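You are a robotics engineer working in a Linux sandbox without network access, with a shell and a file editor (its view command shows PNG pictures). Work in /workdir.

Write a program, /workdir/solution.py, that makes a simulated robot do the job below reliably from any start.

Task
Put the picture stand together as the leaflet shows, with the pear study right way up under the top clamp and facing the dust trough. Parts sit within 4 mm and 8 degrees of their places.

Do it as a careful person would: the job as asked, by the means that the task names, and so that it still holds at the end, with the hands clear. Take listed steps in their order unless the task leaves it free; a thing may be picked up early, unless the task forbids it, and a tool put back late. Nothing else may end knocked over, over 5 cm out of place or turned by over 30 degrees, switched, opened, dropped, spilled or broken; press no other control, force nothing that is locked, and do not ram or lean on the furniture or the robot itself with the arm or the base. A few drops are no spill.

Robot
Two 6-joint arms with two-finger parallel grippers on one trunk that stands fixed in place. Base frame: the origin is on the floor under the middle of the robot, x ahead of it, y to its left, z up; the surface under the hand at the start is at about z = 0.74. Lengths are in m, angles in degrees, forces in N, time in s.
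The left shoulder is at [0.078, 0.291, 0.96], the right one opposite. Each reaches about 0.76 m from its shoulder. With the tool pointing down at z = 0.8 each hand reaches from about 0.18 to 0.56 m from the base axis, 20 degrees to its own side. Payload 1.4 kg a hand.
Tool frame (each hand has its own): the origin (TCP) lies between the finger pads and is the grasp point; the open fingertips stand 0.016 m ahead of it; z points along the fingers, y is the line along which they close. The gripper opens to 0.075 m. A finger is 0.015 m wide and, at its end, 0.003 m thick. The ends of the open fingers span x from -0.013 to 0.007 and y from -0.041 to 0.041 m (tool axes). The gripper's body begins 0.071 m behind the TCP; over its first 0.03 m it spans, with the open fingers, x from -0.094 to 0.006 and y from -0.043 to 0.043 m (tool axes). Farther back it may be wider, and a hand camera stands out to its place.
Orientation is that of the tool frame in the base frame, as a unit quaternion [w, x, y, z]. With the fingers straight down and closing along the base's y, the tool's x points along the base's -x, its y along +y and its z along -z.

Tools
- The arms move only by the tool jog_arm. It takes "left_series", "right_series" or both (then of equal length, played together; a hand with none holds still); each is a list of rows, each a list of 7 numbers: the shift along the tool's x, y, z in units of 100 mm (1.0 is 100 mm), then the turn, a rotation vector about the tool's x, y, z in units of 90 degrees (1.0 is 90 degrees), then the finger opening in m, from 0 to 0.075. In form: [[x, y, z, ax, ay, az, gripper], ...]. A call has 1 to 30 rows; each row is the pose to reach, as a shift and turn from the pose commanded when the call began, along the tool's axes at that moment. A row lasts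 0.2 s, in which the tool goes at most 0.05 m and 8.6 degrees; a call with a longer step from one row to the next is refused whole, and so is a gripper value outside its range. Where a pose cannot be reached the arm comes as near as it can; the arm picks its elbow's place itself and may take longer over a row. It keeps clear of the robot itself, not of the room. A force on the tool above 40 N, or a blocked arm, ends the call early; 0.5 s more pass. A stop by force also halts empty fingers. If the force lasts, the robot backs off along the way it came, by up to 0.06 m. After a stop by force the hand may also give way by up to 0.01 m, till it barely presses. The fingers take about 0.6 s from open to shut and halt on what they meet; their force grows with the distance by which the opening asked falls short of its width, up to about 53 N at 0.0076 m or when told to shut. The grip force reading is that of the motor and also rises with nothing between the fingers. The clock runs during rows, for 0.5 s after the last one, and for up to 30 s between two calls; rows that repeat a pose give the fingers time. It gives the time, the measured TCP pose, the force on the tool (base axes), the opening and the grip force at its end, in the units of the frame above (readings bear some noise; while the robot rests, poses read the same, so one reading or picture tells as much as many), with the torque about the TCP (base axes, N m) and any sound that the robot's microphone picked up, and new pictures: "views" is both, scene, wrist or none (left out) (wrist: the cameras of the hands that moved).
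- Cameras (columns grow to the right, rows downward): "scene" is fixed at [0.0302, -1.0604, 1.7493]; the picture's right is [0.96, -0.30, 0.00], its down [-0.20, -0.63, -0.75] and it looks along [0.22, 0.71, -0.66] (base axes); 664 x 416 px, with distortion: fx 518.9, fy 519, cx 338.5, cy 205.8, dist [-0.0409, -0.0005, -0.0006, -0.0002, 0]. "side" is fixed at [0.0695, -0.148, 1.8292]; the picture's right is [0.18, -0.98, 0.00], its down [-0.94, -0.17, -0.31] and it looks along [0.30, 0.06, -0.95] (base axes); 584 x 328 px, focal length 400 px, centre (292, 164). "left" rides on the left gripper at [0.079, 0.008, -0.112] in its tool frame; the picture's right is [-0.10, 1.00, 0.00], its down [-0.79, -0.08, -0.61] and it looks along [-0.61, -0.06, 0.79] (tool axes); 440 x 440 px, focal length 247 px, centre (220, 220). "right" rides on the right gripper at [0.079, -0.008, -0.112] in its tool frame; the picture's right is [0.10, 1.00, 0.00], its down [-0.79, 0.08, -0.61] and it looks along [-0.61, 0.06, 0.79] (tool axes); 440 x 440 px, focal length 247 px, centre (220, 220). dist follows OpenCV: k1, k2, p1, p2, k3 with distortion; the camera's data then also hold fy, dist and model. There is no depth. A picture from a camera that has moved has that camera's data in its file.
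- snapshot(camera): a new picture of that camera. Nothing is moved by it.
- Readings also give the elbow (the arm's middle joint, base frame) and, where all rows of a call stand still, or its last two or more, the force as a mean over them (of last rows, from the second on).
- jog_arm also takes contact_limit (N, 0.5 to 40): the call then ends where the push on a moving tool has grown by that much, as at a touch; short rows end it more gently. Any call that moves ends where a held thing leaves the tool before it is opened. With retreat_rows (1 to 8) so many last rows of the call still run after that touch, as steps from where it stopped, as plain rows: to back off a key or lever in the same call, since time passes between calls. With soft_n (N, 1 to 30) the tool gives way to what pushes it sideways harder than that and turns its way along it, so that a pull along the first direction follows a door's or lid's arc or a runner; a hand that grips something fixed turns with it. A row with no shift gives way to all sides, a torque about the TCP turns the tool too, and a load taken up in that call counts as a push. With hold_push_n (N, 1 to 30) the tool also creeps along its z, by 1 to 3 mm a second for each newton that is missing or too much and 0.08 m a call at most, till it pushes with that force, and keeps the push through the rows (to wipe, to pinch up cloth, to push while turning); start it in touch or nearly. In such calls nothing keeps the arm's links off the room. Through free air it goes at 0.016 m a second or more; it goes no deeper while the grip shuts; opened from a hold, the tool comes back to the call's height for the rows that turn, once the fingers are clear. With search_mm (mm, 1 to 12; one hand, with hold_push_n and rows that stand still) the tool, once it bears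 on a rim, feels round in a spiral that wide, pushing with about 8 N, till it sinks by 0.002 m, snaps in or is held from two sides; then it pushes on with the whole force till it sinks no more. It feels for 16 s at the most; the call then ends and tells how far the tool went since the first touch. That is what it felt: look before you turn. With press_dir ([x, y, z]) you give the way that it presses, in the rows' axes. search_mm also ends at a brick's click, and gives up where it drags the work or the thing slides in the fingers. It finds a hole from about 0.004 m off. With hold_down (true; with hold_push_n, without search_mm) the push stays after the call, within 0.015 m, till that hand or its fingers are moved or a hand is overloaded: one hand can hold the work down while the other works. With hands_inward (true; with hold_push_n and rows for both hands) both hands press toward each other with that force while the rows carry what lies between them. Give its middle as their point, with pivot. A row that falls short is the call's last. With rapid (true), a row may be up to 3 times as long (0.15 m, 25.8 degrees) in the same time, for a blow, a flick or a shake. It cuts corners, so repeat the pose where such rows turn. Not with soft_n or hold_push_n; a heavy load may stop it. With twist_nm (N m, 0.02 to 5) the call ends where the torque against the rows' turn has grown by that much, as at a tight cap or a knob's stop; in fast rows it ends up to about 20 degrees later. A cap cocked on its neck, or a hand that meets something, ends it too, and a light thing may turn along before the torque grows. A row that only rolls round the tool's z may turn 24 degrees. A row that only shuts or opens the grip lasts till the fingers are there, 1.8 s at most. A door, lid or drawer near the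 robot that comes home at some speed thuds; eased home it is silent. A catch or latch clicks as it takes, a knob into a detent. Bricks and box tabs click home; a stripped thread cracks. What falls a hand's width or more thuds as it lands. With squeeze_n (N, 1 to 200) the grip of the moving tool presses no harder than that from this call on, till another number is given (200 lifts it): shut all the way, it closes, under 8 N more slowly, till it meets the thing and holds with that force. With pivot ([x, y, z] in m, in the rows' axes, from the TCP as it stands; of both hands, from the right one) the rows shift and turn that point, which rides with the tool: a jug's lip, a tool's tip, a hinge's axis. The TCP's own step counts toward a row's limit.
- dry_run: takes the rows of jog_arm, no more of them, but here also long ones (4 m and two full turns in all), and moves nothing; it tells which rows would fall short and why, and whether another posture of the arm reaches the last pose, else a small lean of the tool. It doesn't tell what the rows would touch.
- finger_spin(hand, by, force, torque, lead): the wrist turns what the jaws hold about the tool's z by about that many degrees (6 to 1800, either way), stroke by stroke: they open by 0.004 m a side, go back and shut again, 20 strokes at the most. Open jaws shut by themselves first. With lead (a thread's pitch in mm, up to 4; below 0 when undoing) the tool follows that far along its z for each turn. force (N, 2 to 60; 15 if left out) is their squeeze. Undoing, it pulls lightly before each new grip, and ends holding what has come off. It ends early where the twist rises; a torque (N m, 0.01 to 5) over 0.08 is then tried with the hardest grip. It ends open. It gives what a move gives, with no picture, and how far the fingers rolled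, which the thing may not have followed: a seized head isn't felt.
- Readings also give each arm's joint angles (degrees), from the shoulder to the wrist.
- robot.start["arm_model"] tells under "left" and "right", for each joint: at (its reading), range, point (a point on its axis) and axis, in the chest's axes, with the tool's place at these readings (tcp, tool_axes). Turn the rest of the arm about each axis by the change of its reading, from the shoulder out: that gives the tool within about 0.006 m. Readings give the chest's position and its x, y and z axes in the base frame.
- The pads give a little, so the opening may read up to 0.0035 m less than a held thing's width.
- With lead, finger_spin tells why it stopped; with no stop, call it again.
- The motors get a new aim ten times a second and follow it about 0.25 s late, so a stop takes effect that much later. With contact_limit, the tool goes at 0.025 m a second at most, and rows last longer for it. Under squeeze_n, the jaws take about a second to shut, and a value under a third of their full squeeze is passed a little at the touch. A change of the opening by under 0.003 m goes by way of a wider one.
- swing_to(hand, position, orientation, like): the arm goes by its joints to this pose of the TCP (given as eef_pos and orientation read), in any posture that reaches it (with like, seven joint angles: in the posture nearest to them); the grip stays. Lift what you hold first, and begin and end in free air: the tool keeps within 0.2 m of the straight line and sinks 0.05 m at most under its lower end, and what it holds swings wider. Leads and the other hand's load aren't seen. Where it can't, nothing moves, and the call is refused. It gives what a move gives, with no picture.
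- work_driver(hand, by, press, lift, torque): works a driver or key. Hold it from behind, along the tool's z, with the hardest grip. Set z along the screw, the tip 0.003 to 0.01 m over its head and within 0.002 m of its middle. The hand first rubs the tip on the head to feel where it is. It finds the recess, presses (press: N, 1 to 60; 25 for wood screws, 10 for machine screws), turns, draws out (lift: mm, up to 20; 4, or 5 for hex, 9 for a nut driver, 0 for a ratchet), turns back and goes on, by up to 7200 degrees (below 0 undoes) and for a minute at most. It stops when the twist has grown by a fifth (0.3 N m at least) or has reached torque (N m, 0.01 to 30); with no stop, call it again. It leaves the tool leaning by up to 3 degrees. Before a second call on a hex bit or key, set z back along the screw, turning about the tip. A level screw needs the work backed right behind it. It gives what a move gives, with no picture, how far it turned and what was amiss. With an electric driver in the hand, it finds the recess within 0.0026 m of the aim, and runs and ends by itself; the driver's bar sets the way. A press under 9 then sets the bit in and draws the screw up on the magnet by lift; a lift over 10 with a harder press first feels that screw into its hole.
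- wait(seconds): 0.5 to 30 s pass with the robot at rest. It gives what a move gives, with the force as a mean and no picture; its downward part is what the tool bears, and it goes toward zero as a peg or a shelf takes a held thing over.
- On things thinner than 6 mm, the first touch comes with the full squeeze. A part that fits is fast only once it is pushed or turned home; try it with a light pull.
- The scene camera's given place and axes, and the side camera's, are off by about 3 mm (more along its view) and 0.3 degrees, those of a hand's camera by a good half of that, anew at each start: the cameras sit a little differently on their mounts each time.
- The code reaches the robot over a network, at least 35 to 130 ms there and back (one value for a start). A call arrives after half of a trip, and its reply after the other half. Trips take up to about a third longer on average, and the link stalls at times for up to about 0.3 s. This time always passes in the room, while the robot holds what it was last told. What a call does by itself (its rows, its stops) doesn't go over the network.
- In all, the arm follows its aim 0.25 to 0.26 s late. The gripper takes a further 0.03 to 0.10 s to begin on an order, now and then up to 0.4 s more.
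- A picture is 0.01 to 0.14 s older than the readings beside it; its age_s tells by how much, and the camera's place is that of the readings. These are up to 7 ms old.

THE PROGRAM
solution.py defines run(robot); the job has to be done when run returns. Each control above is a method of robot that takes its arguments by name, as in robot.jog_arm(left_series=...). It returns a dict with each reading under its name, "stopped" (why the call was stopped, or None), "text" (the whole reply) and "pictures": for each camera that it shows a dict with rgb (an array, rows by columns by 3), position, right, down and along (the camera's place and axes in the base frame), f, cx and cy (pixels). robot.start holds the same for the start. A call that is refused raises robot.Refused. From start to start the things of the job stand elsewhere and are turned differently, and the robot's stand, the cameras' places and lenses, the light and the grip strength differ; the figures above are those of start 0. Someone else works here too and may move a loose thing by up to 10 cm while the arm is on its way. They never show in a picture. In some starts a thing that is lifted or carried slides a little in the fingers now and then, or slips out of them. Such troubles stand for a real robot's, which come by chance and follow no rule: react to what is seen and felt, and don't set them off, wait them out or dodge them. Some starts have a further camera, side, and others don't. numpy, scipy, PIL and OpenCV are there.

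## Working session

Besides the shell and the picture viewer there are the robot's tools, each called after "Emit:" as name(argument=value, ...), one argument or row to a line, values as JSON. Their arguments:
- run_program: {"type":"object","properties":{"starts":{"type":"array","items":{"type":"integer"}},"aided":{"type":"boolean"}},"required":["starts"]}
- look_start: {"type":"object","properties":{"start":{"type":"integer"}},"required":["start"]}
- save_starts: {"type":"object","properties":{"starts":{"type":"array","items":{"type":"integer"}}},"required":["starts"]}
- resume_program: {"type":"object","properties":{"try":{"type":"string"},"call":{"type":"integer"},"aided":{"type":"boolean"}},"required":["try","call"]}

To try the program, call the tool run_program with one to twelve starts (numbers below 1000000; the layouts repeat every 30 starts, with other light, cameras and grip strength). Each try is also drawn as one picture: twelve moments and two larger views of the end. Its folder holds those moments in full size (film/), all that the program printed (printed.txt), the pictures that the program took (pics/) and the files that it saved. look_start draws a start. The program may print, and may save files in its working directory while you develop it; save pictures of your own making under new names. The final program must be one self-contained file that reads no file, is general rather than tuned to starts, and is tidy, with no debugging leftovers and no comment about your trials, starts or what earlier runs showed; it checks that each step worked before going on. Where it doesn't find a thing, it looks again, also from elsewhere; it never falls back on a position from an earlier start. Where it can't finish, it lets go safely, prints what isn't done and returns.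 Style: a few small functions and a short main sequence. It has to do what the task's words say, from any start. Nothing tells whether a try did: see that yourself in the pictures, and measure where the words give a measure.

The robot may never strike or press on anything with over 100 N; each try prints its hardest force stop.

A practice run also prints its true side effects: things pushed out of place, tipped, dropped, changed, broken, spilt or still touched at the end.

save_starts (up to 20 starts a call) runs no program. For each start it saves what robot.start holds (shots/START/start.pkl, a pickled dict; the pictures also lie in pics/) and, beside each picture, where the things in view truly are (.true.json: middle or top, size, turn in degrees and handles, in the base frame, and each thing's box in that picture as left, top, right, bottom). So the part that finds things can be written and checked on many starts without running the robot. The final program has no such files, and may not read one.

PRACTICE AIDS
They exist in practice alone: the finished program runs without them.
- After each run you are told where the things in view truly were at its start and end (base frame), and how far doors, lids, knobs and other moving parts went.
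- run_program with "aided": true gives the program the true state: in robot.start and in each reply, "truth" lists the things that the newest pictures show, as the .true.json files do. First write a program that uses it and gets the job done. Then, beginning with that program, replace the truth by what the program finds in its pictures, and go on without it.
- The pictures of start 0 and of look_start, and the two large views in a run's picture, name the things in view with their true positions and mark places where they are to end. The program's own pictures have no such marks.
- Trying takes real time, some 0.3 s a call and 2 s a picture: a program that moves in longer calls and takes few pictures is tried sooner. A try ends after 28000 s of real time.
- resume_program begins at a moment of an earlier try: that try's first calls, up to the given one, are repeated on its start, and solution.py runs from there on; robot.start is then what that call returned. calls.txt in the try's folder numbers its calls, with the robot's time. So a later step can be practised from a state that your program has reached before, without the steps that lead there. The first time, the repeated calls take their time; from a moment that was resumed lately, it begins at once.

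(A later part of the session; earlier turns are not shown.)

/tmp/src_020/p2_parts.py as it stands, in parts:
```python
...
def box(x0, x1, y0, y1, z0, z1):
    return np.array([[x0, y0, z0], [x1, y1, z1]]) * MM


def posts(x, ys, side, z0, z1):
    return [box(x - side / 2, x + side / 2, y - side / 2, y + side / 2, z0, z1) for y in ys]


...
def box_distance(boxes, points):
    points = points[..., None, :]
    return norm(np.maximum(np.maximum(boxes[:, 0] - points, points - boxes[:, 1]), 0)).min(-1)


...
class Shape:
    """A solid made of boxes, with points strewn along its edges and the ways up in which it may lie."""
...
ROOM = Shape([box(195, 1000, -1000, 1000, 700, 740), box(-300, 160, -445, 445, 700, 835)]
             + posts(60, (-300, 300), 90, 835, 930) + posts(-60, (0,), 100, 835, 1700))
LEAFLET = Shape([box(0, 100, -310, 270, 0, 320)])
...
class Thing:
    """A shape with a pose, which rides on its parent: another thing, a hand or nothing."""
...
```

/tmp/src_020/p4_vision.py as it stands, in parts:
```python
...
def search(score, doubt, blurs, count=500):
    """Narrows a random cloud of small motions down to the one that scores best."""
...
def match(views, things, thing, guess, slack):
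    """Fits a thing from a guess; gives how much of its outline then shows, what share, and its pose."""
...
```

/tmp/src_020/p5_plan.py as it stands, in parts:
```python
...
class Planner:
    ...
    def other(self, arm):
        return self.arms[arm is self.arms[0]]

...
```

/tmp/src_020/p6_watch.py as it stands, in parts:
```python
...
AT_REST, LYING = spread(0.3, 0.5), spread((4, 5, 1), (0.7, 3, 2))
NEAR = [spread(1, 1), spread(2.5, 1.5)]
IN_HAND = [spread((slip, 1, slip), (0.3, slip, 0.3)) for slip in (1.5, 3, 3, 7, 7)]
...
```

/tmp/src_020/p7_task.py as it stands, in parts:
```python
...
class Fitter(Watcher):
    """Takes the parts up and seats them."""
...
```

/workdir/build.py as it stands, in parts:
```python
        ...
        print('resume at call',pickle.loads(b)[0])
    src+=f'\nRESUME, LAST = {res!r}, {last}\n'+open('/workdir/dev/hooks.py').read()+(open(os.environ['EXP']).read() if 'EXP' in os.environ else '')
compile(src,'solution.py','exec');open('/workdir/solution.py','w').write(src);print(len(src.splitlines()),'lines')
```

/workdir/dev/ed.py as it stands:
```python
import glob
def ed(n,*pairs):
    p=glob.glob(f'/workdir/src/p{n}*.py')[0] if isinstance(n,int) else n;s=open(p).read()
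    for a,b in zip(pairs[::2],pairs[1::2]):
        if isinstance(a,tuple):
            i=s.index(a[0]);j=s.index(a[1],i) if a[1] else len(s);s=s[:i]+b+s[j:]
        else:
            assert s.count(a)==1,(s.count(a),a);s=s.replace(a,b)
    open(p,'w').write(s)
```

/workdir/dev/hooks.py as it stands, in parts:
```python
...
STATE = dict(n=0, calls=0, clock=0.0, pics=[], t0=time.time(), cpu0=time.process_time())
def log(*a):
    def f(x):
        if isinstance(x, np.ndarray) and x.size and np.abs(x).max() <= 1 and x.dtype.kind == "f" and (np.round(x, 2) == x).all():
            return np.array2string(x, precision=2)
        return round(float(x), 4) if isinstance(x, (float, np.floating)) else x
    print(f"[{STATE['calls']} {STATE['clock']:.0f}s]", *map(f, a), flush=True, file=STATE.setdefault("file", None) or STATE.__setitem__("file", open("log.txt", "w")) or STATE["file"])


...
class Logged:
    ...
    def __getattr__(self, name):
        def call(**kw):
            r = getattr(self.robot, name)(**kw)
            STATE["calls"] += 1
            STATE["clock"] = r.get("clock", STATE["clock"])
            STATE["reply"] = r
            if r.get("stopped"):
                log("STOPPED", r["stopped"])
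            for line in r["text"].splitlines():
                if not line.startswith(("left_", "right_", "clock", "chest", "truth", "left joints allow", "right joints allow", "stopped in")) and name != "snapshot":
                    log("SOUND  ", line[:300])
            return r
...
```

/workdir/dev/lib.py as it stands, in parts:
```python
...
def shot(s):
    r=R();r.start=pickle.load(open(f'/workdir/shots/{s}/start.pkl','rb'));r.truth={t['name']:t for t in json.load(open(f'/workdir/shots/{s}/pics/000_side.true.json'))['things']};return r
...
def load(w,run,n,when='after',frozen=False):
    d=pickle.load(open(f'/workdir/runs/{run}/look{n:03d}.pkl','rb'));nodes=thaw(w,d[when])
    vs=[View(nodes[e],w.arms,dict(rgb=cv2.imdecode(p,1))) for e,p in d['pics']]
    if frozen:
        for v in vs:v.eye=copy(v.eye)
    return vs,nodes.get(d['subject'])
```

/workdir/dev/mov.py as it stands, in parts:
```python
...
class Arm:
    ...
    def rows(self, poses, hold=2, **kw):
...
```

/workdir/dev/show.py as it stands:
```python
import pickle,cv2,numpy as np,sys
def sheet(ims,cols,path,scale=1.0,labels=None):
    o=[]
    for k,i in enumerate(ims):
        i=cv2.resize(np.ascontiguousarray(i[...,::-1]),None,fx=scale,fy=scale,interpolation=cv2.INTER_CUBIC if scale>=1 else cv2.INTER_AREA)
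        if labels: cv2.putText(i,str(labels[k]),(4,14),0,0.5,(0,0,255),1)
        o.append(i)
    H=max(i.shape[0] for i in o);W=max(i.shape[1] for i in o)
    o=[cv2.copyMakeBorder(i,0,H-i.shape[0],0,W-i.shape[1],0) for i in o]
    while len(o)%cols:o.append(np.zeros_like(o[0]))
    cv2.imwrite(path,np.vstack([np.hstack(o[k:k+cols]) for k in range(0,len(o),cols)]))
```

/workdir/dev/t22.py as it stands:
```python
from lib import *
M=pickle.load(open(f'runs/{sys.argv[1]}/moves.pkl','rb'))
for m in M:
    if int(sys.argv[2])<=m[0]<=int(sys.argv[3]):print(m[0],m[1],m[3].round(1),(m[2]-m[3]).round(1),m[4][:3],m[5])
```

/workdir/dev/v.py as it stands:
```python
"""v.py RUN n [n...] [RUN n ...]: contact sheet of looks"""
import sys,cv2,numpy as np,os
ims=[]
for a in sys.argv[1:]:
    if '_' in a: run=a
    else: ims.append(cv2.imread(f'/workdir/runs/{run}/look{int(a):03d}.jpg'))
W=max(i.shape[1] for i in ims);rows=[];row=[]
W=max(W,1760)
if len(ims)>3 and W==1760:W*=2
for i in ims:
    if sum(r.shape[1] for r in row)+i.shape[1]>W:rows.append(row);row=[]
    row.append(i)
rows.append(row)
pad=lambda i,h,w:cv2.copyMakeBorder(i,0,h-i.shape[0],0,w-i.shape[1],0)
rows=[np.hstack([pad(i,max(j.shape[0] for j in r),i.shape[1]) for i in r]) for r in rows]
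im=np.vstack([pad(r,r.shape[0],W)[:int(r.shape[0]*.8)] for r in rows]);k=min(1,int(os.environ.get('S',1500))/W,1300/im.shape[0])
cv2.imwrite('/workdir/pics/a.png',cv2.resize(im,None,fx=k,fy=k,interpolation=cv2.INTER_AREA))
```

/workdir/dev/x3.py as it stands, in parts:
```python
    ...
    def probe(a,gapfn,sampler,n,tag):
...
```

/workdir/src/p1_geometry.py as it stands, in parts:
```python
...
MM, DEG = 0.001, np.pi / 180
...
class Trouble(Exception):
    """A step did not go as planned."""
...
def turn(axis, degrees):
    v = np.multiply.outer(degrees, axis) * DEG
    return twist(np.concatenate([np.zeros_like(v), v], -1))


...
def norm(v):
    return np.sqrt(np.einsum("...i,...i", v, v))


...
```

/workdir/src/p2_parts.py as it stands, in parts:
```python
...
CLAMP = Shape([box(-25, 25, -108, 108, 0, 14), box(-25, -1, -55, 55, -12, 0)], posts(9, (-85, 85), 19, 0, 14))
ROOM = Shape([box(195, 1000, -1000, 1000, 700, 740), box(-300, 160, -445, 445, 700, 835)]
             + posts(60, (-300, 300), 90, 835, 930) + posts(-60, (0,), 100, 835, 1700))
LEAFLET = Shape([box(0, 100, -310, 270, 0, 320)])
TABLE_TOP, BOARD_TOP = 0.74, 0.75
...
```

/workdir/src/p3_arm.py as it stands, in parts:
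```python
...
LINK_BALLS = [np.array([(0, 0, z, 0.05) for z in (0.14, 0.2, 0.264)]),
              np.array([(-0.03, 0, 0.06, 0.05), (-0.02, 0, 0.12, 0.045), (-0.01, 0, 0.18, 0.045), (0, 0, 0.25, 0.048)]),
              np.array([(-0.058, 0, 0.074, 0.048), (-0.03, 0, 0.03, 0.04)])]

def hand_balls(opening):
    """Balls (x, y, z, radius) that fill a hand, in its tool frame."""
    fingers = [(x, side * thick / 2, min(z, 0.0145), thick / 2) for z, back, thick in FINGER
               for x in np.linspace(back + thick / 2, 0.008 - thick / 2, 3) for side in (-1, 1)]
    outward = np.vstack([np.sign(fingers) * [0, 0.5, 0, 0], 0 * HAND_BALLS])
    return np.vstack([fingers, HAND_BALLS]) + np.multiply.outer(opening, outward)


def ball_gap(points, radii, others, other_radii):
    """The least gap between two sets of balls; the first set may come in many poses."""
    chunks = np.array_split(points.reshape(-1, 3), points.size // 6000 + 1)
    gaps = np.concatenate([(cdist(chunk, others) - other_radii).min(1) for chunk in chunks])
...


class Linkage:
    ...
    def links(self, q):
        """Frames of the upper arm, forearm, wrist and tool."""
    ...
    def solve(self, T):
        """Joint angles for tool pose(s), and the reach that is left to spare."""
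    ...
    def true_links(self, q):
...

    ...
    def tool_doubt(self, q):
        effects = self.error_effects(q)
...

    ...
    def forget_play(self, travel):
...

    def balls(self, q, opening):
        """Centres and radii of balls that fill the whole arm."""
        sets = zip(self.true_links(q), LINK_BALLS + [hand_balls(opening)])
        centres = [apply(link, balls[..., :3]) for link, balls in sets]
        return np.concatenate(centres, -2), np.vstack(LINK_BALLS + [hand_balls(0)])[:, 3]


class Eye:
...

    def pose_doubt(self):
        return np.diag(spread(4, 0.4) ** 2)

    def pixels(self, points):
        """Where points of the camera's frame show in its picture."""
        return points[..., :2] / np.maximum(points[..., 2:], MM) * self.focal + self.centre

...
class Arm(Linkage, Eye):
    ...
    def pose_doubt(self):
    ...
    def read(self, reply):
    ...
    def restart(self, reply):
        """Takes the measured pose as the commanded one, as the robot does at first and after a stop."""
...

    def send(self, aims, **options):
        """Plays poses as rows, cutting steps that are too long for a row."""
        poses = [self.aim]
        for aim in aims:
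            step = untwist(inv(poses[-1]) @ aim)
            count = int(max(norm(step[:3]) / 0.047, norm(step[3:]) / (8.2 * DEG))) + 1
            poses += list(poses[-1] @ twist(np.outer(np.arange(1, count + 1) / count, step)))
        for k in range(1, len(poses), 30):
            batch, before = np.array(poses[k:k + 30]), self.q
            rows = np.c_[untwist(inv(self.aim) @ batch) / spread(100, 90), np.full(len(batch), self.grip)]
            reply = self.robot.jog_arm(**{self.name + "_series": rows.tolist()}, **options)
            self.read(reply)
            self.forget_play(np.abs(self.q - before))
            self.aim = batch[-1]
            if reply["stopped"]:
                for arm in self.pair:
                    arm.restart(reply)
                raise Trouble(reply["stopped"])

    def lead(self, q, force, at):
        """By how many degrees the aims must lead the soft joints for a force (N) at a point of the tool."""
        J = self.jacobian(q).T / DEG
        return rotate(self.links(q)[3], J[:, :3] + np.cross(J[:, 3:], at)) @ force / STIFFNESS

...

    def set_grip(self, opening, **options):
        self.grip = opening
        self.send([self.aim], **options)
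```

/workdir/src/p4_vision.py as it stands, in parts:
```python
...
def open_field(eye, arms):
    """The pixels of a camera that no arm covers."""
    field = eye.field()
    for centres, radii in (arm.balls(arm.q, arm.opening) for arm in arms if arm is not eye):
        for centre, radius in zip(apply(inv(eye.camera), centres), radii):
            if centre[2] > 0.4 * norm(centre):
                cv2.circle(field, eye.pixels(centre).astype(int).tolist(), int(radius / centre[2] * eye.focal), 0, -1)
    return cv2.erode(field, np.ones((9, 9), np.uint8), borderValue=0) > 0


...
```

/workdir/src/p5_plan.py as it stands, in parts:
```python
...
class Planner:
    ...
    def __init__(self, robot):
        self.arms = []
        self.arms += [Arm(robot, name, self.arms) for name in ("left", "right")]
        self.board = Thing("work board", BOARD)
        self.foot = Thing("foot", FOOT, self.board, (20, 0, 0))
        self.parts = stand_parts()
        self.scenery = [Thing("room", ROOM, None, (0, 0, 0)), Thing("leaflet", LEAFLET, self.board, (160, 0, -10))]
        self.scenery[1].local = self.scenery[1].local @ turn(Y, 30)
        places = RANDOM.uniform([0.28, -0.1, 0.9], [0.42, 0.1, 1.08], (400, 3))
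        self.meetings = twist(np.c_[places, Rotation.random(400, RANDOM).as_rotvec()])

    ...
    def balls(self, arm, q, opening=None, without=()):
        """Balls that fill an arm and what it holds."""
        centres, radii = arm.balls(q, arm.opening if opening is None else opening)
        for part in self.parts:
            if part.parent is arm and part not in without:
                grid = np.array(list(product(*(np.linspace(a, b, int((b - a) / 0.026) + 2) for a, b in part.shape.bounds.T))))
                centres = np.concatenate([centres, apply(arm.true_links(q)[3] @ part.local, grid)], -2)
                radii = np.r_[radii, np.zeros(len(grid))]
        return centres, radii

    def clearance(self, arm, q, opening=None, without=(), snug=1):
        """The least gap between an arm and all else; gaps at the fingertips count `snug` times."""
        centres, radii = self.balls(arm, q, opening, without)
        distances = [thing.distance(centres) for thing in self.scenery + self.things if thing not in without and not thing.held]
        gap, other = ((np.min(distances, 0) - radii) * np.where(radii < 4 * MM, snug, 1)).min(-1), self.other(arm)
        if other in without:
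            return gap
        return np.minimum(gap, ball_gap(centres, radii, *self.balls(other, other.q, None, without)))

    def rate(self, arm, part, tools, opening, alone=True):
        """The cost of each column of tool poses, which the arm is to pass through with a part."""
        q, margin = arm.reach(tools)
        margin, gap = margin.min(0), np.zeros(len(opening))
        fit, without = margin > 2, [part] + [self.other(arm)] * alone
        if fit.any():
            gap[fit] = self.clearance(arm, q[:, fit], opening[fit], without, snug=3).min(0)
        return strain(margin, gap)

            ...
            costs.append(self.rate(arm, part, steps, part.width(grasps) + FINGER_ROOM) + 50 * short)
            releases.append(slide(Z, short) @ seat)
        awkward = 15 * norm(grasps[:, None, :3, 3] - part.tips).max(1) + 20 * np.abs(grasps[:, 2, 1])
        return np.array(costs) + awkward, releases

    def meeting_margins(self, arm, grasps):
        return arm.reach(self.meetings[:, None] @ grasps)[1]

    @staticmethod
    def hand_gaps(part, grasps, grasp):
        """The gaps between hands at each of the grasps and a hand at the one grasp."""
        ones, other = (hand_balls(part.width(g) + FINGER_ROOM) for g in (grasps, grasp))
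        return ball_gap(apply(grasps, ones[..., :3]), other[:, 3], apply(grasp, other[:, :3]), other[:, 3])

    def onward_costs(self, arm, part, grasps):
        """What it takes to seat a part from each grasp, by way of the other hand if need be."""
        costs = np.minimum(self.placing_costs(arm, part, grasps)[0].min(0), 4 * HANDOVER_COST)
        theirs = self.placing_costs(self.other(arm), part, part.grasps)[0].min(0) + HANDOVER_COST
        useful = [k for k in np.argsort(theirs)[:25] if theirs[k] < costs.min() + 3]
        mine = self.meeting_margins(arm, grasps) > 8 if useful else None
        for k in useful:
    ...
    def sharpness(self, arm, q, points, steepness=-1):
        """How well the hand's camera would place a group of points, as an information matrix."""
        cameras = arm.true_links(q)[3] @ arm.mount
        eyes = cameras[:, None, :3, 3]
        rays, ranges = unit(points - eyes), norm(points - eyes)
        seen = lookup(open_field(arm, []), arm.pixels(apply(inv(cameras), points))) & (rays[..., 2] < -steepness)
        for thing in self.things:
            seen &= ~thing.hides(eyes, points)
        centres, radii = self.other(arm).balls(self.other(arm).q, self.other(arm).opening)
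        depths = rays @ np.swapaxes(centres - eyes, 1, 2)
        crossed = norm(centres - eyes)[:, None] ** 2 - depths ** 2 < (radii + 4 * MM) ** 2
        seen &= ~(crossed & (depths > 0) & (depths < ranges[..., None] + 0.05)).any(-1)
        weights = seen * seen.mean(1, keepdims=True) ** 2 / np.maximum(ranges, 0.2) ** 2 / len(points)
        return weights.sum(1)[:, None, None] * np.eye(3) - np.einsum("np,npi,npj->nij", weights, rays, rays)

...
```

```bash
cd /workdir && cat > dev/t29.py <<'E'
exec(open('/workdir/dev/lib.py').read())
import re
w=Fitter(shot(8));A={a.name:a for a in w.arms}
print([a.base for a in w.arms])
D=pickle.load(open('/workdir/runs/021_start8/probe.pkl','rb'))
names=np.array(['up']*3+['fore']*4+['wrist']*2+['fing']*36+['rail']*9+['body']*3+['stalk']*3+['cam']);G=['up','fore','wrist','body','rail','fing','cam']
for tag,n,P,g,oq,oaim,oo,text in D:
    a=A[n];o=w.other(a);m=re.search(r'row (\d+): ([^;]*)',text);c,r=a.balls(P,g)
    if not m or 'meet' not in m[2]:continue
    k=int(m[1])-1
    if 'body' in m[2]:
        d=box_distance(ROOM.boxes[1:],c[k])-r
        if d.min()>.009:print(n[0],k,{x:round(d[names==x].min()/MM) for x in G},(c[k][d.argmin()]/MM).round(),P[k].round())
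    else:
        oc,orr=o.balls(oq,oo);d=norm(c[k,:,None]-oc)-r[:,None]-orr
        if d.min()>.0:print(n[0],k,sorted((round(d[names==x][:,names==y].min()/MM),x+'-'+y) for x in G for y in G)[:6],P[k].round())
E
./py dev/t29.py | tr -d "'"; ./py dev/t22.py 020_start38 141 143;./py dev/t22.py 020_start41 343 345
```

```text
[array([0.06, 0.3 , 0.96]), array([ 0.06, -0.3 ,  0.96])]
l 20 {up: 116, fore: 176, wrist: 127, body: 70, rail: 43, fing: 11, cam: 65} [175. 409. 843.] [-50.  14. 134.  46.  77.  25.]
l 19 {up: 119, fore: 124, wrist: 130, body: 65, rail: 33, fing: 49, cam: 13} [131. 396. 874.] [-61.   5. 150.   6.  79.   3.]
l 20 {up: 83, fore: 96, wrist: 68, body: 65, rail: 27, fing: 12, cam: 57} [ 175. -101.  854.] [ 75.  50.  73.  66. 121.  31.]
l 22 {up: 118, fore: 174, wrist: 123, body: 71, rail: 48, fing: 15, cam: 144} [178. 386. 837.] [-43.  11. 136.  51.  91.  84.]
l 22 {up: 120, fore: 115, wrist: 79, body: 45, rail: 26, fing: 23, cam: 122} [124. 375. 870.] [-56.  -4. 153.  48.  60.  67.]
l 20 {up: 91, fore: 128, wrist: 145, body: 118, rail: 86, fing: 84, cam: 9} [ 171. -163.  868.] [68. 49. 79.  3. 93. 35.]
l 20 {up: 100, fore: 109, wrist: 65, body: 58, rail: 17, fing: 10, cam: 165} [177.  -2. 849.] [ 70.  39.  97.  66. 120. -43.]
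l 13 {up: 120, fore: 123, wrist: 104, body: 75, rail: 36, fing: 22, cam: 95} [164. 109. 869.] [ 65.   2. 142.  37. 124. -41.]
l 16 {up: 103, fore: 170, wrist: 183, body: 131, rail: 109, fing: 114, cam: 14} [130. 331. 962.] [-14. -29. 147.  37.  69. -14.]
l 21 {up: 69, fore: 16, wrist: 57, body: 43, rail: 108, fing: 132, cam: 116} [ 193. -190.  890.] [ 75.  82.  47. -49. 137. -49.]
r 22 {up: 101, fore: 108, wrist: 28, body: 53, rail: 25, fing: 37, cam: 167} [ 172. -255.  883.] [ 39.  33. 138.  76. 141. -46.]
r 18 {up: 118, fore: 129, wrist: 66, body: 70, rail: 29, fing: 18, cam: 72} [ 162. -153.  865.] [ 64.  10. 138.  61. 127.  -9.]
r 19 {up: 85, fore: 13, wrist: 46, body: 33, rail: 63, fing: 83, cam: 157} [201.  13. 881.] [ 66.  56. 113. -64. 105. -65.]
r 23 {up: 112, fore: 146, wrist: 138, body: 76, rail: 41, fing: 29, cam: 10} [ 147. -290.  871.] [ -2.  23. 145.  23. 120.  18.]
r 15 {up: 61, fore: 30, wrist: 60, body: 73, rail: 43, fing: 36, cam: 126} [234.  58. 849.] [ 64.  84.  73. -78.  52. -13.]
r 22 {up: 101, fore: 161, wrist: 101, body: 62, rail: 22, fing: 18, cam: 167} [ 174. -316.  862.] [  6.  42. 130.  72. 129. -66.]
r 28 [(36, wrist-up), (91, rail-up), (104, body-up), (110, fing-up), (119, fore-up), (173, wrist-cam)] [ 88.  52.  85. -20. 151. -43.]
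r 15 {up: 115, fore: 160, wrist: 88, body: 64, rail: 22, fing: 11, cam: 131} [ 172. -169.  855.] [ 48.  15. 137.  52. 115. -52.]
r 15 {up: 105, fore: 214, wrist: 151, body: 105, rail: 75, fing: 13, cam: 117} [ 167. -432.  848.] [-66.  31. 112.  80.  60. -37.]
r 6 {up: 80, fore: 150, wrist: 212, body: 147, rail: 113, fing: 104, cam: 77} [  78. -314. 1033.] [-24. -47. 137.  59. 105.   3.]
r 21 [(14, wrist-up), (74, body-up), (78, rail-up), (95, fore-up), (110, fing-up), (128, fing-fing)] [ 83.  63.  66. -31. 127. -26.]
r 9 {up: 118, fore: 190, wrist: 122, body: 99, rail: 58, fing: 50, cam: 86} [ 165. -269.  929.] [ 36.   9. 133.  82. 129.  26.]
r 22 {up: 117, fore: 91, wrist: 52, body: 43, rail: 28, fing: 26, cam: 13} [ 135. -297.  955.] [-44.  12. 155.  24.  29.  16.]
r 24 {up: 95, fore: 102, wrist: 51, body: 42, rail: 13, fing: 12, cam: 162} [ 185. -226.  821.] [ 44.  40. 129.  61. 133. -53.]
r 19 {up: 78, fore: 11, wrist: 48, body: 43, rail: 49, fing: 53, cam: 79} [204. 100. 874.] [ 70.  67.  86. -69.  85.  -9.]
r 13 {up: 98, fore: 170, wrist: 179, body: 123, rail: 91, fing: 97, cam: 39} [ 139. -284.  986.] [-26. -32. 147.  39.  76.  17.]
r 23 [(46, wrist-up), (104, fore-up), (105, body-up), (126, rail-fing), (128, fing-fing), (129, rail-up)] [ 81.  75.  48. -17. 119. -31.]
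r 21 [(18, fing-fing), (26, rail-fing), (41, rail-rail), (50, fing-rail), (60, body-fing), (71, fing-body)] [ 43.  -2. 151. -75.  77. -64.]
r 17 [(16, rail-fing), (40, body-fing), (43, wrist-fing), (49, fing-fing), (59, wrist-rail), (70, rail-rail)] [ 43.   5. 130. -29.  99. -87.]
l 23 [(5, fore-wrist), (6, fore-rail), (7, fore-fing), (22, wrist-fing), (23, body-fing), (27, body-rail)] [ 33.  21.  91.  70. 128. -64.]
l 16 [(26, rail-rail), (29, rail-fing), (32, wrist-wrist), (45, fing-fing), (46, body-rail), (47, fing-rail)] [ 26.  -9. 136. -47.  83. -90.]
l 14 [(28, fore-wrist), (46, fore-rail), (49, fore-fing), (57, up-wrist), (74, fore-body), (93, up-rail)] [ 27.  37.  70.  -5. 132. -58.]
l 23 [(2, fore-wrist), (8, fore-fing), (11, fore-rail), (29, body-fing), (29, wrist-fing), (42, body-rail)] [ 33.  25.  81.  43. 140. -77.]
l 7 [(51, rail-fing), (52, fing-fing), (56, rail-rail), (66, fore-wrist), (70, fing-rail), (71, fore-rail)] [ 20.  11. 111. -10.  28. -77.]
l 19 [(14, fore-rail), (16, fore-fing), (30, fore-wrist), (42, up-wrist), (49, fore-body), (52, up-rail)] [ 31.  47.  84. -36. 119.  12.]
l 19 [(20, fore-wrist), (42, cam-fing), (43, fore-rail), (48, fore-fing), (51, up-wrist), (55, fing-fing)] [29. 39. 53. 46. 50. 15.]
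l 23 [(2, fore-wrist), (3, fore-rail), (11, fore-fing), (15, wrist-fing), (22, wrist-rail), (31, body-rail)] [ 33.  17.  96.  39. 121. -45.]
l 15 [(33, fore-rail), (33, fore-wrist), (37, fore-fing), (57, up-wrist), (71, fore-body), (95, up-rail)] [ 28.  36. 103. -16. 118.  92.]
l 17 [(18, rail-rail), (23, rail-fing), (25, fing-rail), (29, fing-fing), (49, fing-body), (49, rail-body)] [ 22.   8. 127. -56.  35. -36.]
r 15 [(20, rail-fing), (24, fing-fing), (36, rail-rail), (51, body-fing), (52, fing-rail), (60, wrist-fing)] [ 52. -12. 150. -39.  95. -77.]
l 18 [(26, rail-fing), (30, fing-fing), (40, rail-rail), (50, fing-rail), (61, body-fing), (67, wrist-fing)] [ 20. -14. 150. -47.  35. -50.]
l 19 [(15, wrist-fing), (26, fore-rail), (27, fore-fing), (40, rail-fing), (58, fore-wrist), (60, body-fing)] [ 34.  31. 127. -68.  38. -37.]
l 22 [(4, fore-fing), (6, wrist-fing), (20, fore-rail), (30, body-fing), (49, fore-wrist), (49, wrist-rail)] [ 33.   9. 111.  61. 124. -39.]
l 22 [(3, body-fing), (15, body-rail), (19, wrist-fing), (24, wrist-rail), (32, fore-rail), (32, wrist-wrist)] [ 34. -13. 127. -11. 120. -42.]
r 21 [(20, fore-fing), (24, wrist-fing), (32, body-fing), (46, rail-fing), (53, wrist-rail), (54, fing-cam)] [ 36.  25. 120. -23.  48. -62.]
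142 right [ 66.8  27.8 120.3 -15.   77.6 -25.6] [-0.3  1.6  5.7 -7.1 -0.4  1.3] [-0.2  0.1  1.6] 0.0682
143 left [-21.4   8.3 143.9  33.4  49.3  26.8] [ 0.2  0.   0.7 -0.6 -0.9  0.6] [0.5 0.8 0.9] 0.0352
344 right [ 60.6   9.6  90.5  46.  117.9   8.4] [ 4.6 -1.5  5.1 -3.7  8.7 -7.7] [1.8 3.8 1.7] 0.068
```

```bash
cd /workdir
cd dev && python3 - <<'E'
from ed import ed
ed(2,('ROOM = Shape(','LEAFLET ='),'''TABLE = Shape([box(195, 1000, -1000, 1000, 700, 740)])
TRUNK = Shape([box(-300, 160, -445, 445, 700, 835)] + posts(60, (-300, 300), 90, 835, 930) + posts(-60, (0,), 100, 835, 1700))
''')
ed(3,('    def balls(self, q, opening):','        centres = ['),'''    @staticmethod
    def balls(links, opening):
        """Centres and radii of balls that fill the whole arm."""
        sets = zip(links, LINK_BALLS + [hand_balls(opening)])
''',
('            reply = self.robot.jog_arm(','\n    def lead'),'''            series = {self.name + "_series": rows.tolist()}
            if "would fall short" in self.robot.dry_run(**series)["text"]:
                log("SOUND  ", self.robot.dry_run(**series)["text"].split("(", 1)[1], self.solve(batch[-1])[0])  # DEV
                raise Trouble(f"the {self.name} arm may not go there")
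            reply = self.robot.jog_arm(**series)
            self.read(reply)
            self.forget_play(np.abs(self.q - before))
            self.aim = batch[-1]
            if reply["stopped"] or "out of reach" in reply["text"]:
                for arm in self.pair if reply["stopped"] else [self]:
                    arm.restart(reply)
                raise Trouble(reply["stopped"] or f"the {self.name} arm fell short")
''',
'def send(self, aims, **options):','def send(self, aims):',
'''opening, **options):
        self.grip = opening
        self.send([self.aim], **options)''','''opening):
        self.grip = opening
        self.send([self.aim])''',
'''    def pose_doubt(self):
        return self.tool_doubt(self.q)
''','''    def pose_doubt(self):
        return self.tool_doubt(self.q)

    def bulk(self):
        return self.balls(self.true_links(self.q), self.opening)
''')
ed(4,'arm.balls(arm.q, arm.opening) for arm','arm.bulk() for arm')
ed(5,('        self.scenery = [Thing("room"','        places ='),'''        self.scenery = [Thing("leaflet", LEAFLET, self.board, (160, 0, -10)), Thing("table", TABLE, at=0 * Z), Thing("trunk", TRUNK, at=0 * Z)]
        self.scenery[0].local = self.scenery[0].local @ turn(Y, 30)
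''',
'arm.balls(q, arm.opening if','arm.balls(arm.true_links(q), arm.opening if',
'self.other(arm).balls(self.other(arm).q, self.other(arm).opening)','self.other(arm).bulk()',
('        if other in without:','\n    def rate'),'''        if other not in without:
            gap = np.minimum(gap, ball_gap(centres, radii, *self.balls(other, other.q, None, without)))
        return np.minimum(gap, 2 * self.leeway(arm, q, other in without))

    def leeway(self, arm, q, alone):
        """The robot keeps its links well apart, going by its readings: the room that is left by that rule."""
        (centres, radii), other = arm.balls(arm.links(q), 0.05), self.other(arm)
        margins = np.r_[np.full(7, 0.028), 0.005, 0.005, np.full(len(radii) - 9, -0.008)]
        gap = (box_distance(TRUNK.boxes, centres) - radii - np.maximum(margins, 0.018)).min(-1)
        if alone:
            return gap
        solid = radii > 0.02
        others = other.balls(other.links(other.q), 0)[0][solid]
        return np.minimum(gap, ball_gap(centres[..., solid, :], (radii + margins)[solid], others, (radii + margins)[solid]))
''')
ed('/workdir/dev/hooks.py','and name != "snapshot"','and name not in ("snapshot", "dry_run")','            STATE["reply"] = r\n','            if name in ("jog_arm", "wait"): STATE["reply"] = r\n')
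E
cd ..; cat > dev/t30.py <<'E'
exec(open('/workdir/dev/lib.py').read())
w=Fitter(shot(8));A={a.name:a for a in w.arms}
for run in sorted(glob.glob('runs/020_*')+glob.glob('runs/018_*')):
    if not os.path.exists(run+'/moves.pkl'):continue
    out=[]
    for n,name,aim,q,f,o in pickle.load(open(run+'/moves.pkl','rb')):
        a=A[name];g=w.leeway(a,aim[None],False)[0];b=w.leeway(a,aim[None],True)[0];a.q=q
        if g<.004 and n>8:out.append('%d:%s%d'%(n,'b' if b==g else 'a',g/MM))
    print(run[5:],' '.join(out[:12]))
E
./py dev/t30.py; W=170 dev/l 020_start37 0 100
```

```text
018_start0 
018_start15 
018_start21 123:b-5 129:b-11 130:b-11 131:b-15 132:b-17 133:b-21 134:b-22 135:b-22 136:b-5
018_start27 
018_start5 
018_start8 
020_start31 353:b0
020_start32 
020_start33 475:a0 476:a1 480:a0 481:a0 482:a0 483:a2
020_start34 
020_start36 
020_start37 
020_start38 142:b-9 147:b-14 148:b-20 149:b-26 150:b-29 151:b-32 152:b-34 153:b-36 154:b-36
020_start40 
020_start41 155:a2 344:a-53 347:a-29 348:a-29 349:a-32 350:a-33 351:a-9 352:a-12 353:a-18 354:a-19 355:a-10 380:a-46
020_start42 191:b-4 192:b-4 193:b-4 194:b0
020_start43 
[2 1s] board [0.27 0.23 0.34 0.30 0.54 0.32 0.71 0.71 0.41 0.51 0.43 0.41] [ 459.8 -151.2  750.0   -0.0    0.0    0.1]
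[9 27s] look 1 ['left'] None
[12 32s] look 2 ['left'] None
[19 53s] look 3 ['right'] None
[22 56s] look 4 ['right'] None
[24 58s] look 5 ['scene'] None
[24 58s] presence [('foot', 0.74), ('pright', 0.6), ('pright', 0.28), (' study', 0.62)]
[24 58s] identify ledge [('ledge', 324, 0.8), ('rough', 232, 0.72), ('rough', 224, 0.72)] [359.6 108.7 767.8  -0.1  -1.7   0.2]
[24 58s] identify dust trough [('rough', 249, 0.75), ('rough', 41, 0.5), ('rough', 35, 0.49)] [ 349.8 -420.3  759.3   -0.1   -0.3   -9.4]
[24 58s] identify left upright [('right', 46, 0.65), ('right', 43, 0.65), ('right', 42, 0.64)] [ 190.0 -665.7  748.9  -17.8 -118.2 -117.4]
[24 58s] identify top clamp [('clamp', -13, 0.43), ('clamp', -44, 0.37), ('clamp', -46, 0.37)] [ 341.4 -431.4  771.4  -24.6    0.4  168.9]
[24 58s] look 6 ['left', 'left', 'right', 'right', 'scene'] None
[31 109s] look 7 ['left'] None
[34 113s] look 8 ['left'] None
[41 135s] look 9 ['right'] None
[44 142s] look 10 ['right'] None
[46 144s] look 11 ['scene'] None
[46 144s] presence [('foot', 0.8), ('pright', 0.6), ('pright', 0.18), ('ledge', 0.65), ('trough', 0.49), (' study', 0.62)]
[46 144s] identify top clamp [('clamp', 304, 0.89), ('rough', 227, 0.76), ('clamp', 207, 0.76)] [459.5 109.0 767.6  -0.4   1.3   0.1]
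[46 144s] identify dust trough [('rough', 253, 0.8), ('rough', 118, 0.83), ('rough', 118, 0.83)] [ 349.9 -420.3  760.1    0.0   -0.2  170.5]
[46 144s] identify left upright [('right', 31, 0.52), ('right', 24, 0.51), ('right', 19, 0.5)] [428.5 175.5 773.4  79.7 -19.7  17.4]
[46 144s] look 12 ['left', 'left', 'right', 'right', 'scene'] None
[52 192s] look 13 ['left'] None
[55 196s] look 14 ['left'] None
[62 216s] look 15 ['right'] None
[65 220s] look 16 ['right'] None
[67 221s] look 17 ['scene'] None
[67 221s] presence [('foot', 0.79), ('pright', 0.64), ('pright', 0.39), ('ledge', 0.62), ('trough', 0.69), (' study', 0.58), (' clamp', 0.67)]
[67 221s] identify left upright [('right', 60, 0.73), ('right', 59, 0.7), ('right', 59, 0.72)] [ 189.9 -679.2  748.5  -22.2 -115.7 -114.8]
[67 221s] look 18 ['left', 'left', 'right', 'right', 'scene'] None
[67 221s] ========= right upright state 67 real 417
[67 221s] plan_pick right upright [(4.3, 'left', 'pad[0, 0, 145] z[1.0, 0.0, 0.0] x[0.0, 0.0, -1.0]'), (2.2, 'right', 'pad[0, 0, 55] z[0.87, 0.0, -0.5] x[-0.5, 0.0, -0.87
[76 250s] look 19 ['left', 'right'] ('right upright', [0.82, 0.84])
[76 250s] presence right upright 0.62
[78 253s] grasp error [ 0.5 -0.4 -0.7  0.0 -0.1 -0.0]
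[79 254s] closed 0.0172 [ 0.1 -0.2 -0.6  0.0 -0.0  0.0]
[84 259s] look 20 ['left', 'right'] ('right upright', [0.67, 0.69])
[84 259s] in hand [-1.4 -0.5  0.1 -0.2 -0.0  0.3] 0.0172
[84 259s] presence right upright 0.56
[84 259s] ========= right upright state 84 real 470
[84 259s] placing cost 1.703
[91 278s] look 21 ['left', 'right'] ('right upright', [0.37, 0.72])
[91 278s] in hand [-3.6 -0.6  1.0 -0.1 -0.2  0.2] 0.0171
[91 278s] presence right upright 0.59
[91 278s] presence foot 0.17
[91 278s] TROUBLE the foot is not where it should be
    return _step(self, part)
  File "solution.py", line 1310, in step
    self.place(part, releases[costs.argmin()])
    ~~~~~~~~~~^^^^^^^^^^^^^^^^^^^^^^^^^^^^^^^^
  File "solution.py", line 1280, in place
    self.line_up(part, release)
    ~~~~~~~~~~~~^^^^^^^^^^^^^^^
  File "solution.py", line 1226, in line_up
    self.check_hold(part, and_stand=True)
    ~~~~~~~~~~~~~~~^^^^^^^^^^^^^^^^^^^^^^
  File "solution.py", line 1169, in check_hold
    self.confirm(views, self.stand, FAINT)
    ~~~~~~~~~~~~^^^^^^^^^^^^^^^^^^^^^^^^^^
  File "solution.py", line 1137, in confirm
    raise Trouble(f"the {subjects[0].name} is not where it should be")
<run_path>.Trouble: the foot is not where it should be

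During handling of the above exception, another exception occurred:

Traceback (most recent call last):
  File "solution.py", line 1474, in run
    _run(Logged(robot))
    ~~~~^^^^^^^^^^^^^^^
  File "solution.py", line 1346, in run
    fitter.fit(part)
    ~~~~~~~~~~^^^^^^
  File "solution.py", line 1445, in fit
    return _fit(self, part)
  File "solution.py", line 1338, in fit
    self.recover(part)
    ~~~~~~~~~~~~^^^^^^
  File "solution.py", line 1460, in recover
    return _recover(self, part)
  File "solution.py", line 1327, in recover
    self.find(any_way_up=fallen)
    ~~~~~~~~~^^^^^^^^^^^^^^^^^^^
  File "solution.py", line 1118, in find
    raise Trouble(f"the {missing[0].name} is not to be seen")
<run_path>.Trouble: the foot is not to be seen
```

View /workdir/runs/020_start37/film.png

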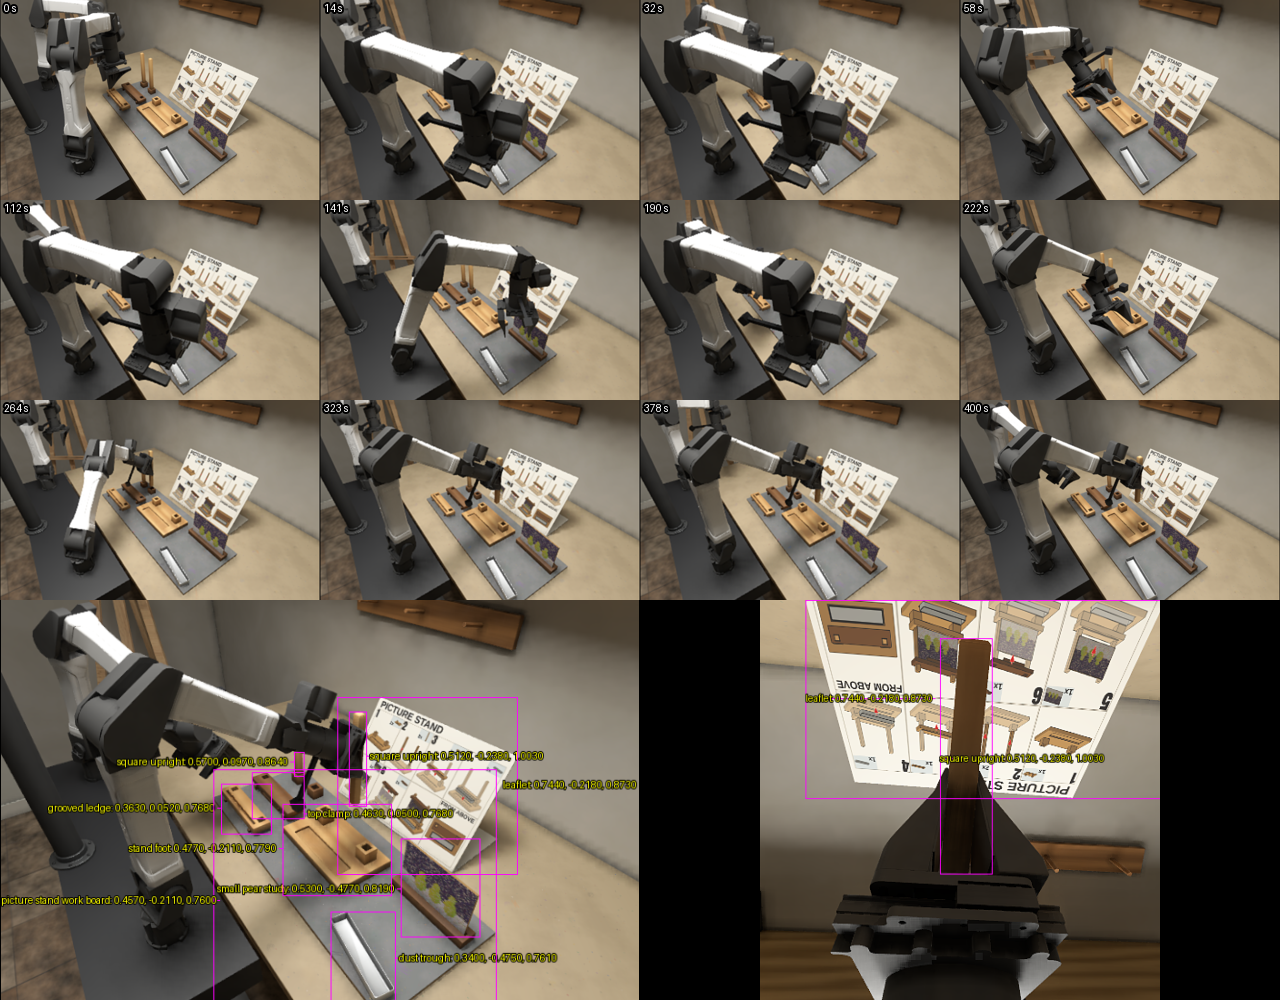

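```bash
cd /workdir && W=210 dev/l 020_start40 330 460 | grep -E "plan_pick|closed"; W=200 dev/l 020_start31 25 25 | grep ident;  W=190 dev/l 020_start31 348 392; S=1500 ./py dev/v.py 020_start31 1 3 44 45
```

```text
[330 712s] plan_pick top clamp [(7.0, 'left', 'pad[0, 95, 12] z[0.0, -0.87, -0.5] x[-0.0, 0.5, -0.87]'), (6.1, 'right', 'pad[0, 95, 2] z[-0.0, 0.5, -0.87] x[0.0, -0.87, -0.5]')]
[346 758s] closed 0.0598 [ 0.1  1.0  0.2 -0.3  0.1  0.2]
[373 813s] plan_pick top clamp [(6.9, 'left', 'pad[0, 95, 12] z[0.0, -0.87, -0.5] x[-0.0, 0.5, -0.87]'), (5.9, 'right', 'pad[0, 95, 2] z[-0.0, 0.5, -0.87] x[0.0, -0.87, -0.5]')]
[386 845s] closed 0.0597 [ 0.6  1.7  0.1 -0.2  0.0  0.3]
[412 894s] plan_pick top clamp [(6.8, 'left', 'pad[0, 95, 12] z[0.0, -0.87, -0.5] x[-0.0, 0.5, -0.87]'), (5.9, 'right', 'pad[0, 95, 2] z[-0.0, 0.5, -0.87] x[0.0, -0.87, -0.5]')]
[427 925s] closed 0.0596 [ 0.2 -0.3  0.0  0.1 -0.0 -0.0]
[455 990s] plan_pick top clamp [(6.3, 'left', 'pad[0, 95, 12] z[0.0, -0.87, -0.5] x[-0.0, 0.5, -0.87]'), (5.8, 'right', 'pad[0, 95, 2] z[-0.0, 0.5, -0.87] x[0.0, -0.87, -0.5]')]
[25 64s] identify dust trough [('rough', 216, 0.68), ('ledge', 139, 0.66), ('rough', 131, 0.59)] [ 336.3 -342.4  759.8    4.8   -0.1 -166.7]
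[25 64s] identify ledge [('ledge', 217, 0.78), ('ledge', 130, 0.65), ('ledge', 122, 0.63)] [ 298.3   12.0  756.6   15.0    0.0 -175.8]
[25 64s] identify top clamp [('clamp', 124, 0.68), ('clamp', 69, 0.57), ('clamp', 63, 0.57)] [472.2 222.6 764.9 -20.6  22.5  87.4]
[348 700s] look 45 ['left', 'right'] ('pear study', [0.66, 0.76])
[348 700s] seated 0.75 0.75 [-0.1 -0.4 -0.0 -0.5  0.2 -0.0] foot [19.7 -0.2 -1.1  0.3 -0.0  0.1]
[348 700s] ========= top clamp state 348 real 1133
[348 700s] plan_pick top clamp [(6.8, 'left', 'pad[0, 65, 12] z[0.0, -0.87, -0.5] x[-0.0, 0.5, -0.87]'), (17.3, 'right', 'pad[-20, 70, 7] z[0.87, -0.5, 0.0] x[0.5, 0.87, -0.0]')]
[358 735s] look 46 ['left', 'right'] ('top clamp', [0.6, 0.67])
[358 735s] presence top clamp 0.61
[361 740s] grasp error [-1.3 -0.5  0.3 -0.1 -0.1  0.3]
[362 741s] closed 0.0495 [-1.4 -0.5  0.2 -0.0 -0.0  0.2]
[367 746s] look 47 ['left', 'right'] ('top clamp', [0.29, 0.51])
[367 746s] in hand [ 2.4  0.0  0.1  0.1  0.2 -0.3] 0.0495
[367 746s] presence top clamp 0.49
[367 746s] ========= top clamp state 367 real 1168
[367 746s] placing cost 3.3394
[375 771s] look 48 ['left', 'right'] ('top clamp', [0.39, 0.58])
[375 771s] in hand [ 2.6  0.1 -0.2 -0.1  0.3 -0.2] 0.0495
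[375 771s] presence top clamp 0.47
[375 771s] presence foot 0.54
[382 777s] look 49 ['left', 'right'] ('top clamp', [0.35, 0.62])
[382 777s] in hand [ 2.6  0.2  0.2 -0.0 -0.8 -0.3] 0.0495
[382 777s] presence top clamp 0.5
[382 777s] presence foot 0.7
[382 777s] after look [-3.2 -0.8 13.2 -3.2 -0.8 11.3] lean [ 0.4  0.2 -0.0]
[387 783s] touch [-0.4 -1.4  3.8 -0.5 -1.4  2.9]
[388 789s] swept [6.3 1.8 1.5 4.5 1.8 2.1]
[389 792s] righted [ 0.9  3.2  0.4 -0.6  3.2  1.4]
[392 793s] look 50 ['left', 'right'] ('top clamp', [0.34, 0.59])
[392 793s] in hand [ 2.0 -0.4  0.6  0.2 -1.2 -0.2] 0.0495
[392 793s] presence top clamp 0.47
[392 793s] seen [-3.0  0.8  3.6 -3.2  0.7  3.5] [-0.0 -0.3  0.1]
```

```bash
cd /workdir && grep "look" runs/020_start40/log.txt | awk -F'[][ ]' '$2>335 && $2<390' | cut -c1-60|head -3; S=1600 ./py dev/v.py 020_start31 46 47 49 020_start40 49
```

```text
[341 751s] look 49 ['left', 'right'] ('top clamp', [0.68, 0.
[360 791s] look 50 ['left'] None
[363 795s] look 51 ['left'] None
```

View /workdir/pics/a.png

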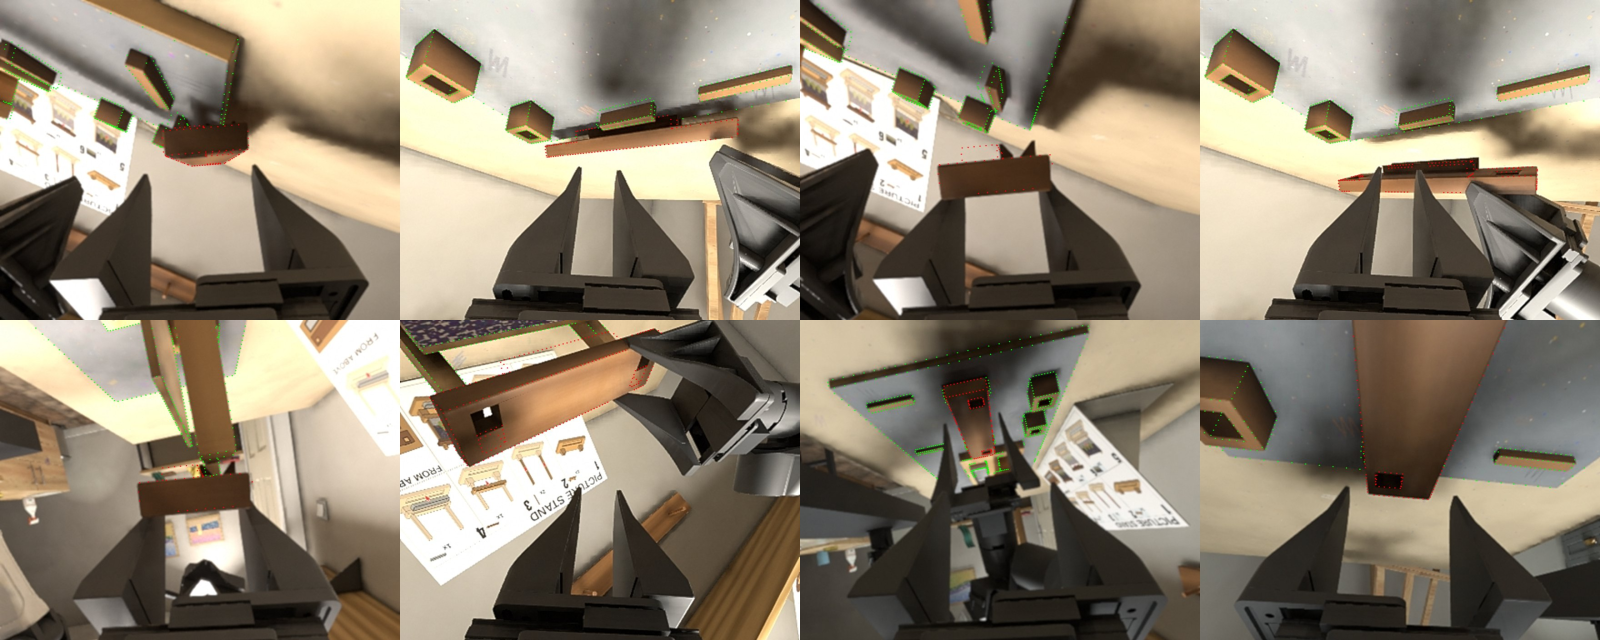

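```bash
cd /workdir && cat > dev/t31.py <<'E'
exec(open('/workdir/dev/lib.py').read())
import re
for run in sys.argv[1:]:
    run=os.path.basename(run);w=Fitter(shot(int(run.split('start')[1])%30));out=[]
    for l in open(f'runs/{run}/log.txt'):
        m=re.search(r"look (\d+) \['left', 'right'\] \('(ledge|top clamp)",l)
        if m and len(out)<18:
            vs,p=load(w,run,int(m[1]));g=p.pose
            a=match(vs,w.things,p,g,NEAR[0]);b=max((match(vs,w.things,p,g@turn(Z,180),s) for s in (IN_HAND[1:3] if p.held else [NEAR[1],LYING])),key=first)
            out.append('%s%s%d'%(m[2][-5].upper() if not p.held else m[2][-5],'',a[0]-b[0]))
    print(run,' '.join(out),flush=True)
E
./py dev/t31.py runs/020_start{31,32,33,34,40,42} runs/018_start{0,5,15,27}
```

```text
020_start31 L143 l113 l141 l67 l58 l59 l0 L60 C0 c-47 c-36 c-42 c-36 c-41 c-38 c-44 c-37 c-37
020_start32 L185 l160 l179 l59 l72 l91 l86 L57 C21 c2 c26 c23 c10 C10
020_start33 L152 l97 l94 l50 l57 l50 L65 C50 c26 c56 c36 c34 c16 C-2
020_start34 L164 l174 l123 l56 l57 l56 l36 L74 C13 c-4 c9 c10 c3 C-2
020_start40 L186 l197 l137 l48 l58 l54 L56 C28 C25 C27 C24
020_start42 L154 l140 l133 l156 l61 l72 L100 C33 c-5 c18 c15 c4 C0
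018_start0 L152 l120 l132 l57 l65 l58 l55 L95 C35 c6 c26 c37 c16 C6
018_start5 L164 l180 l141 l31 l56 l50 L62 C49 c32 c9 c13 c6 C14
018_start15 L200 l156 l128 l74 l66 l63 l62 l67 l67 L77 C24 c34 c24 c25 c40 c32 c40 c7
018_start27 L179 l186 l114 l45 l62 l59 L92 C33 c13 c17 c20 c2 C0 C5 C-3 C20 C26 C3
```

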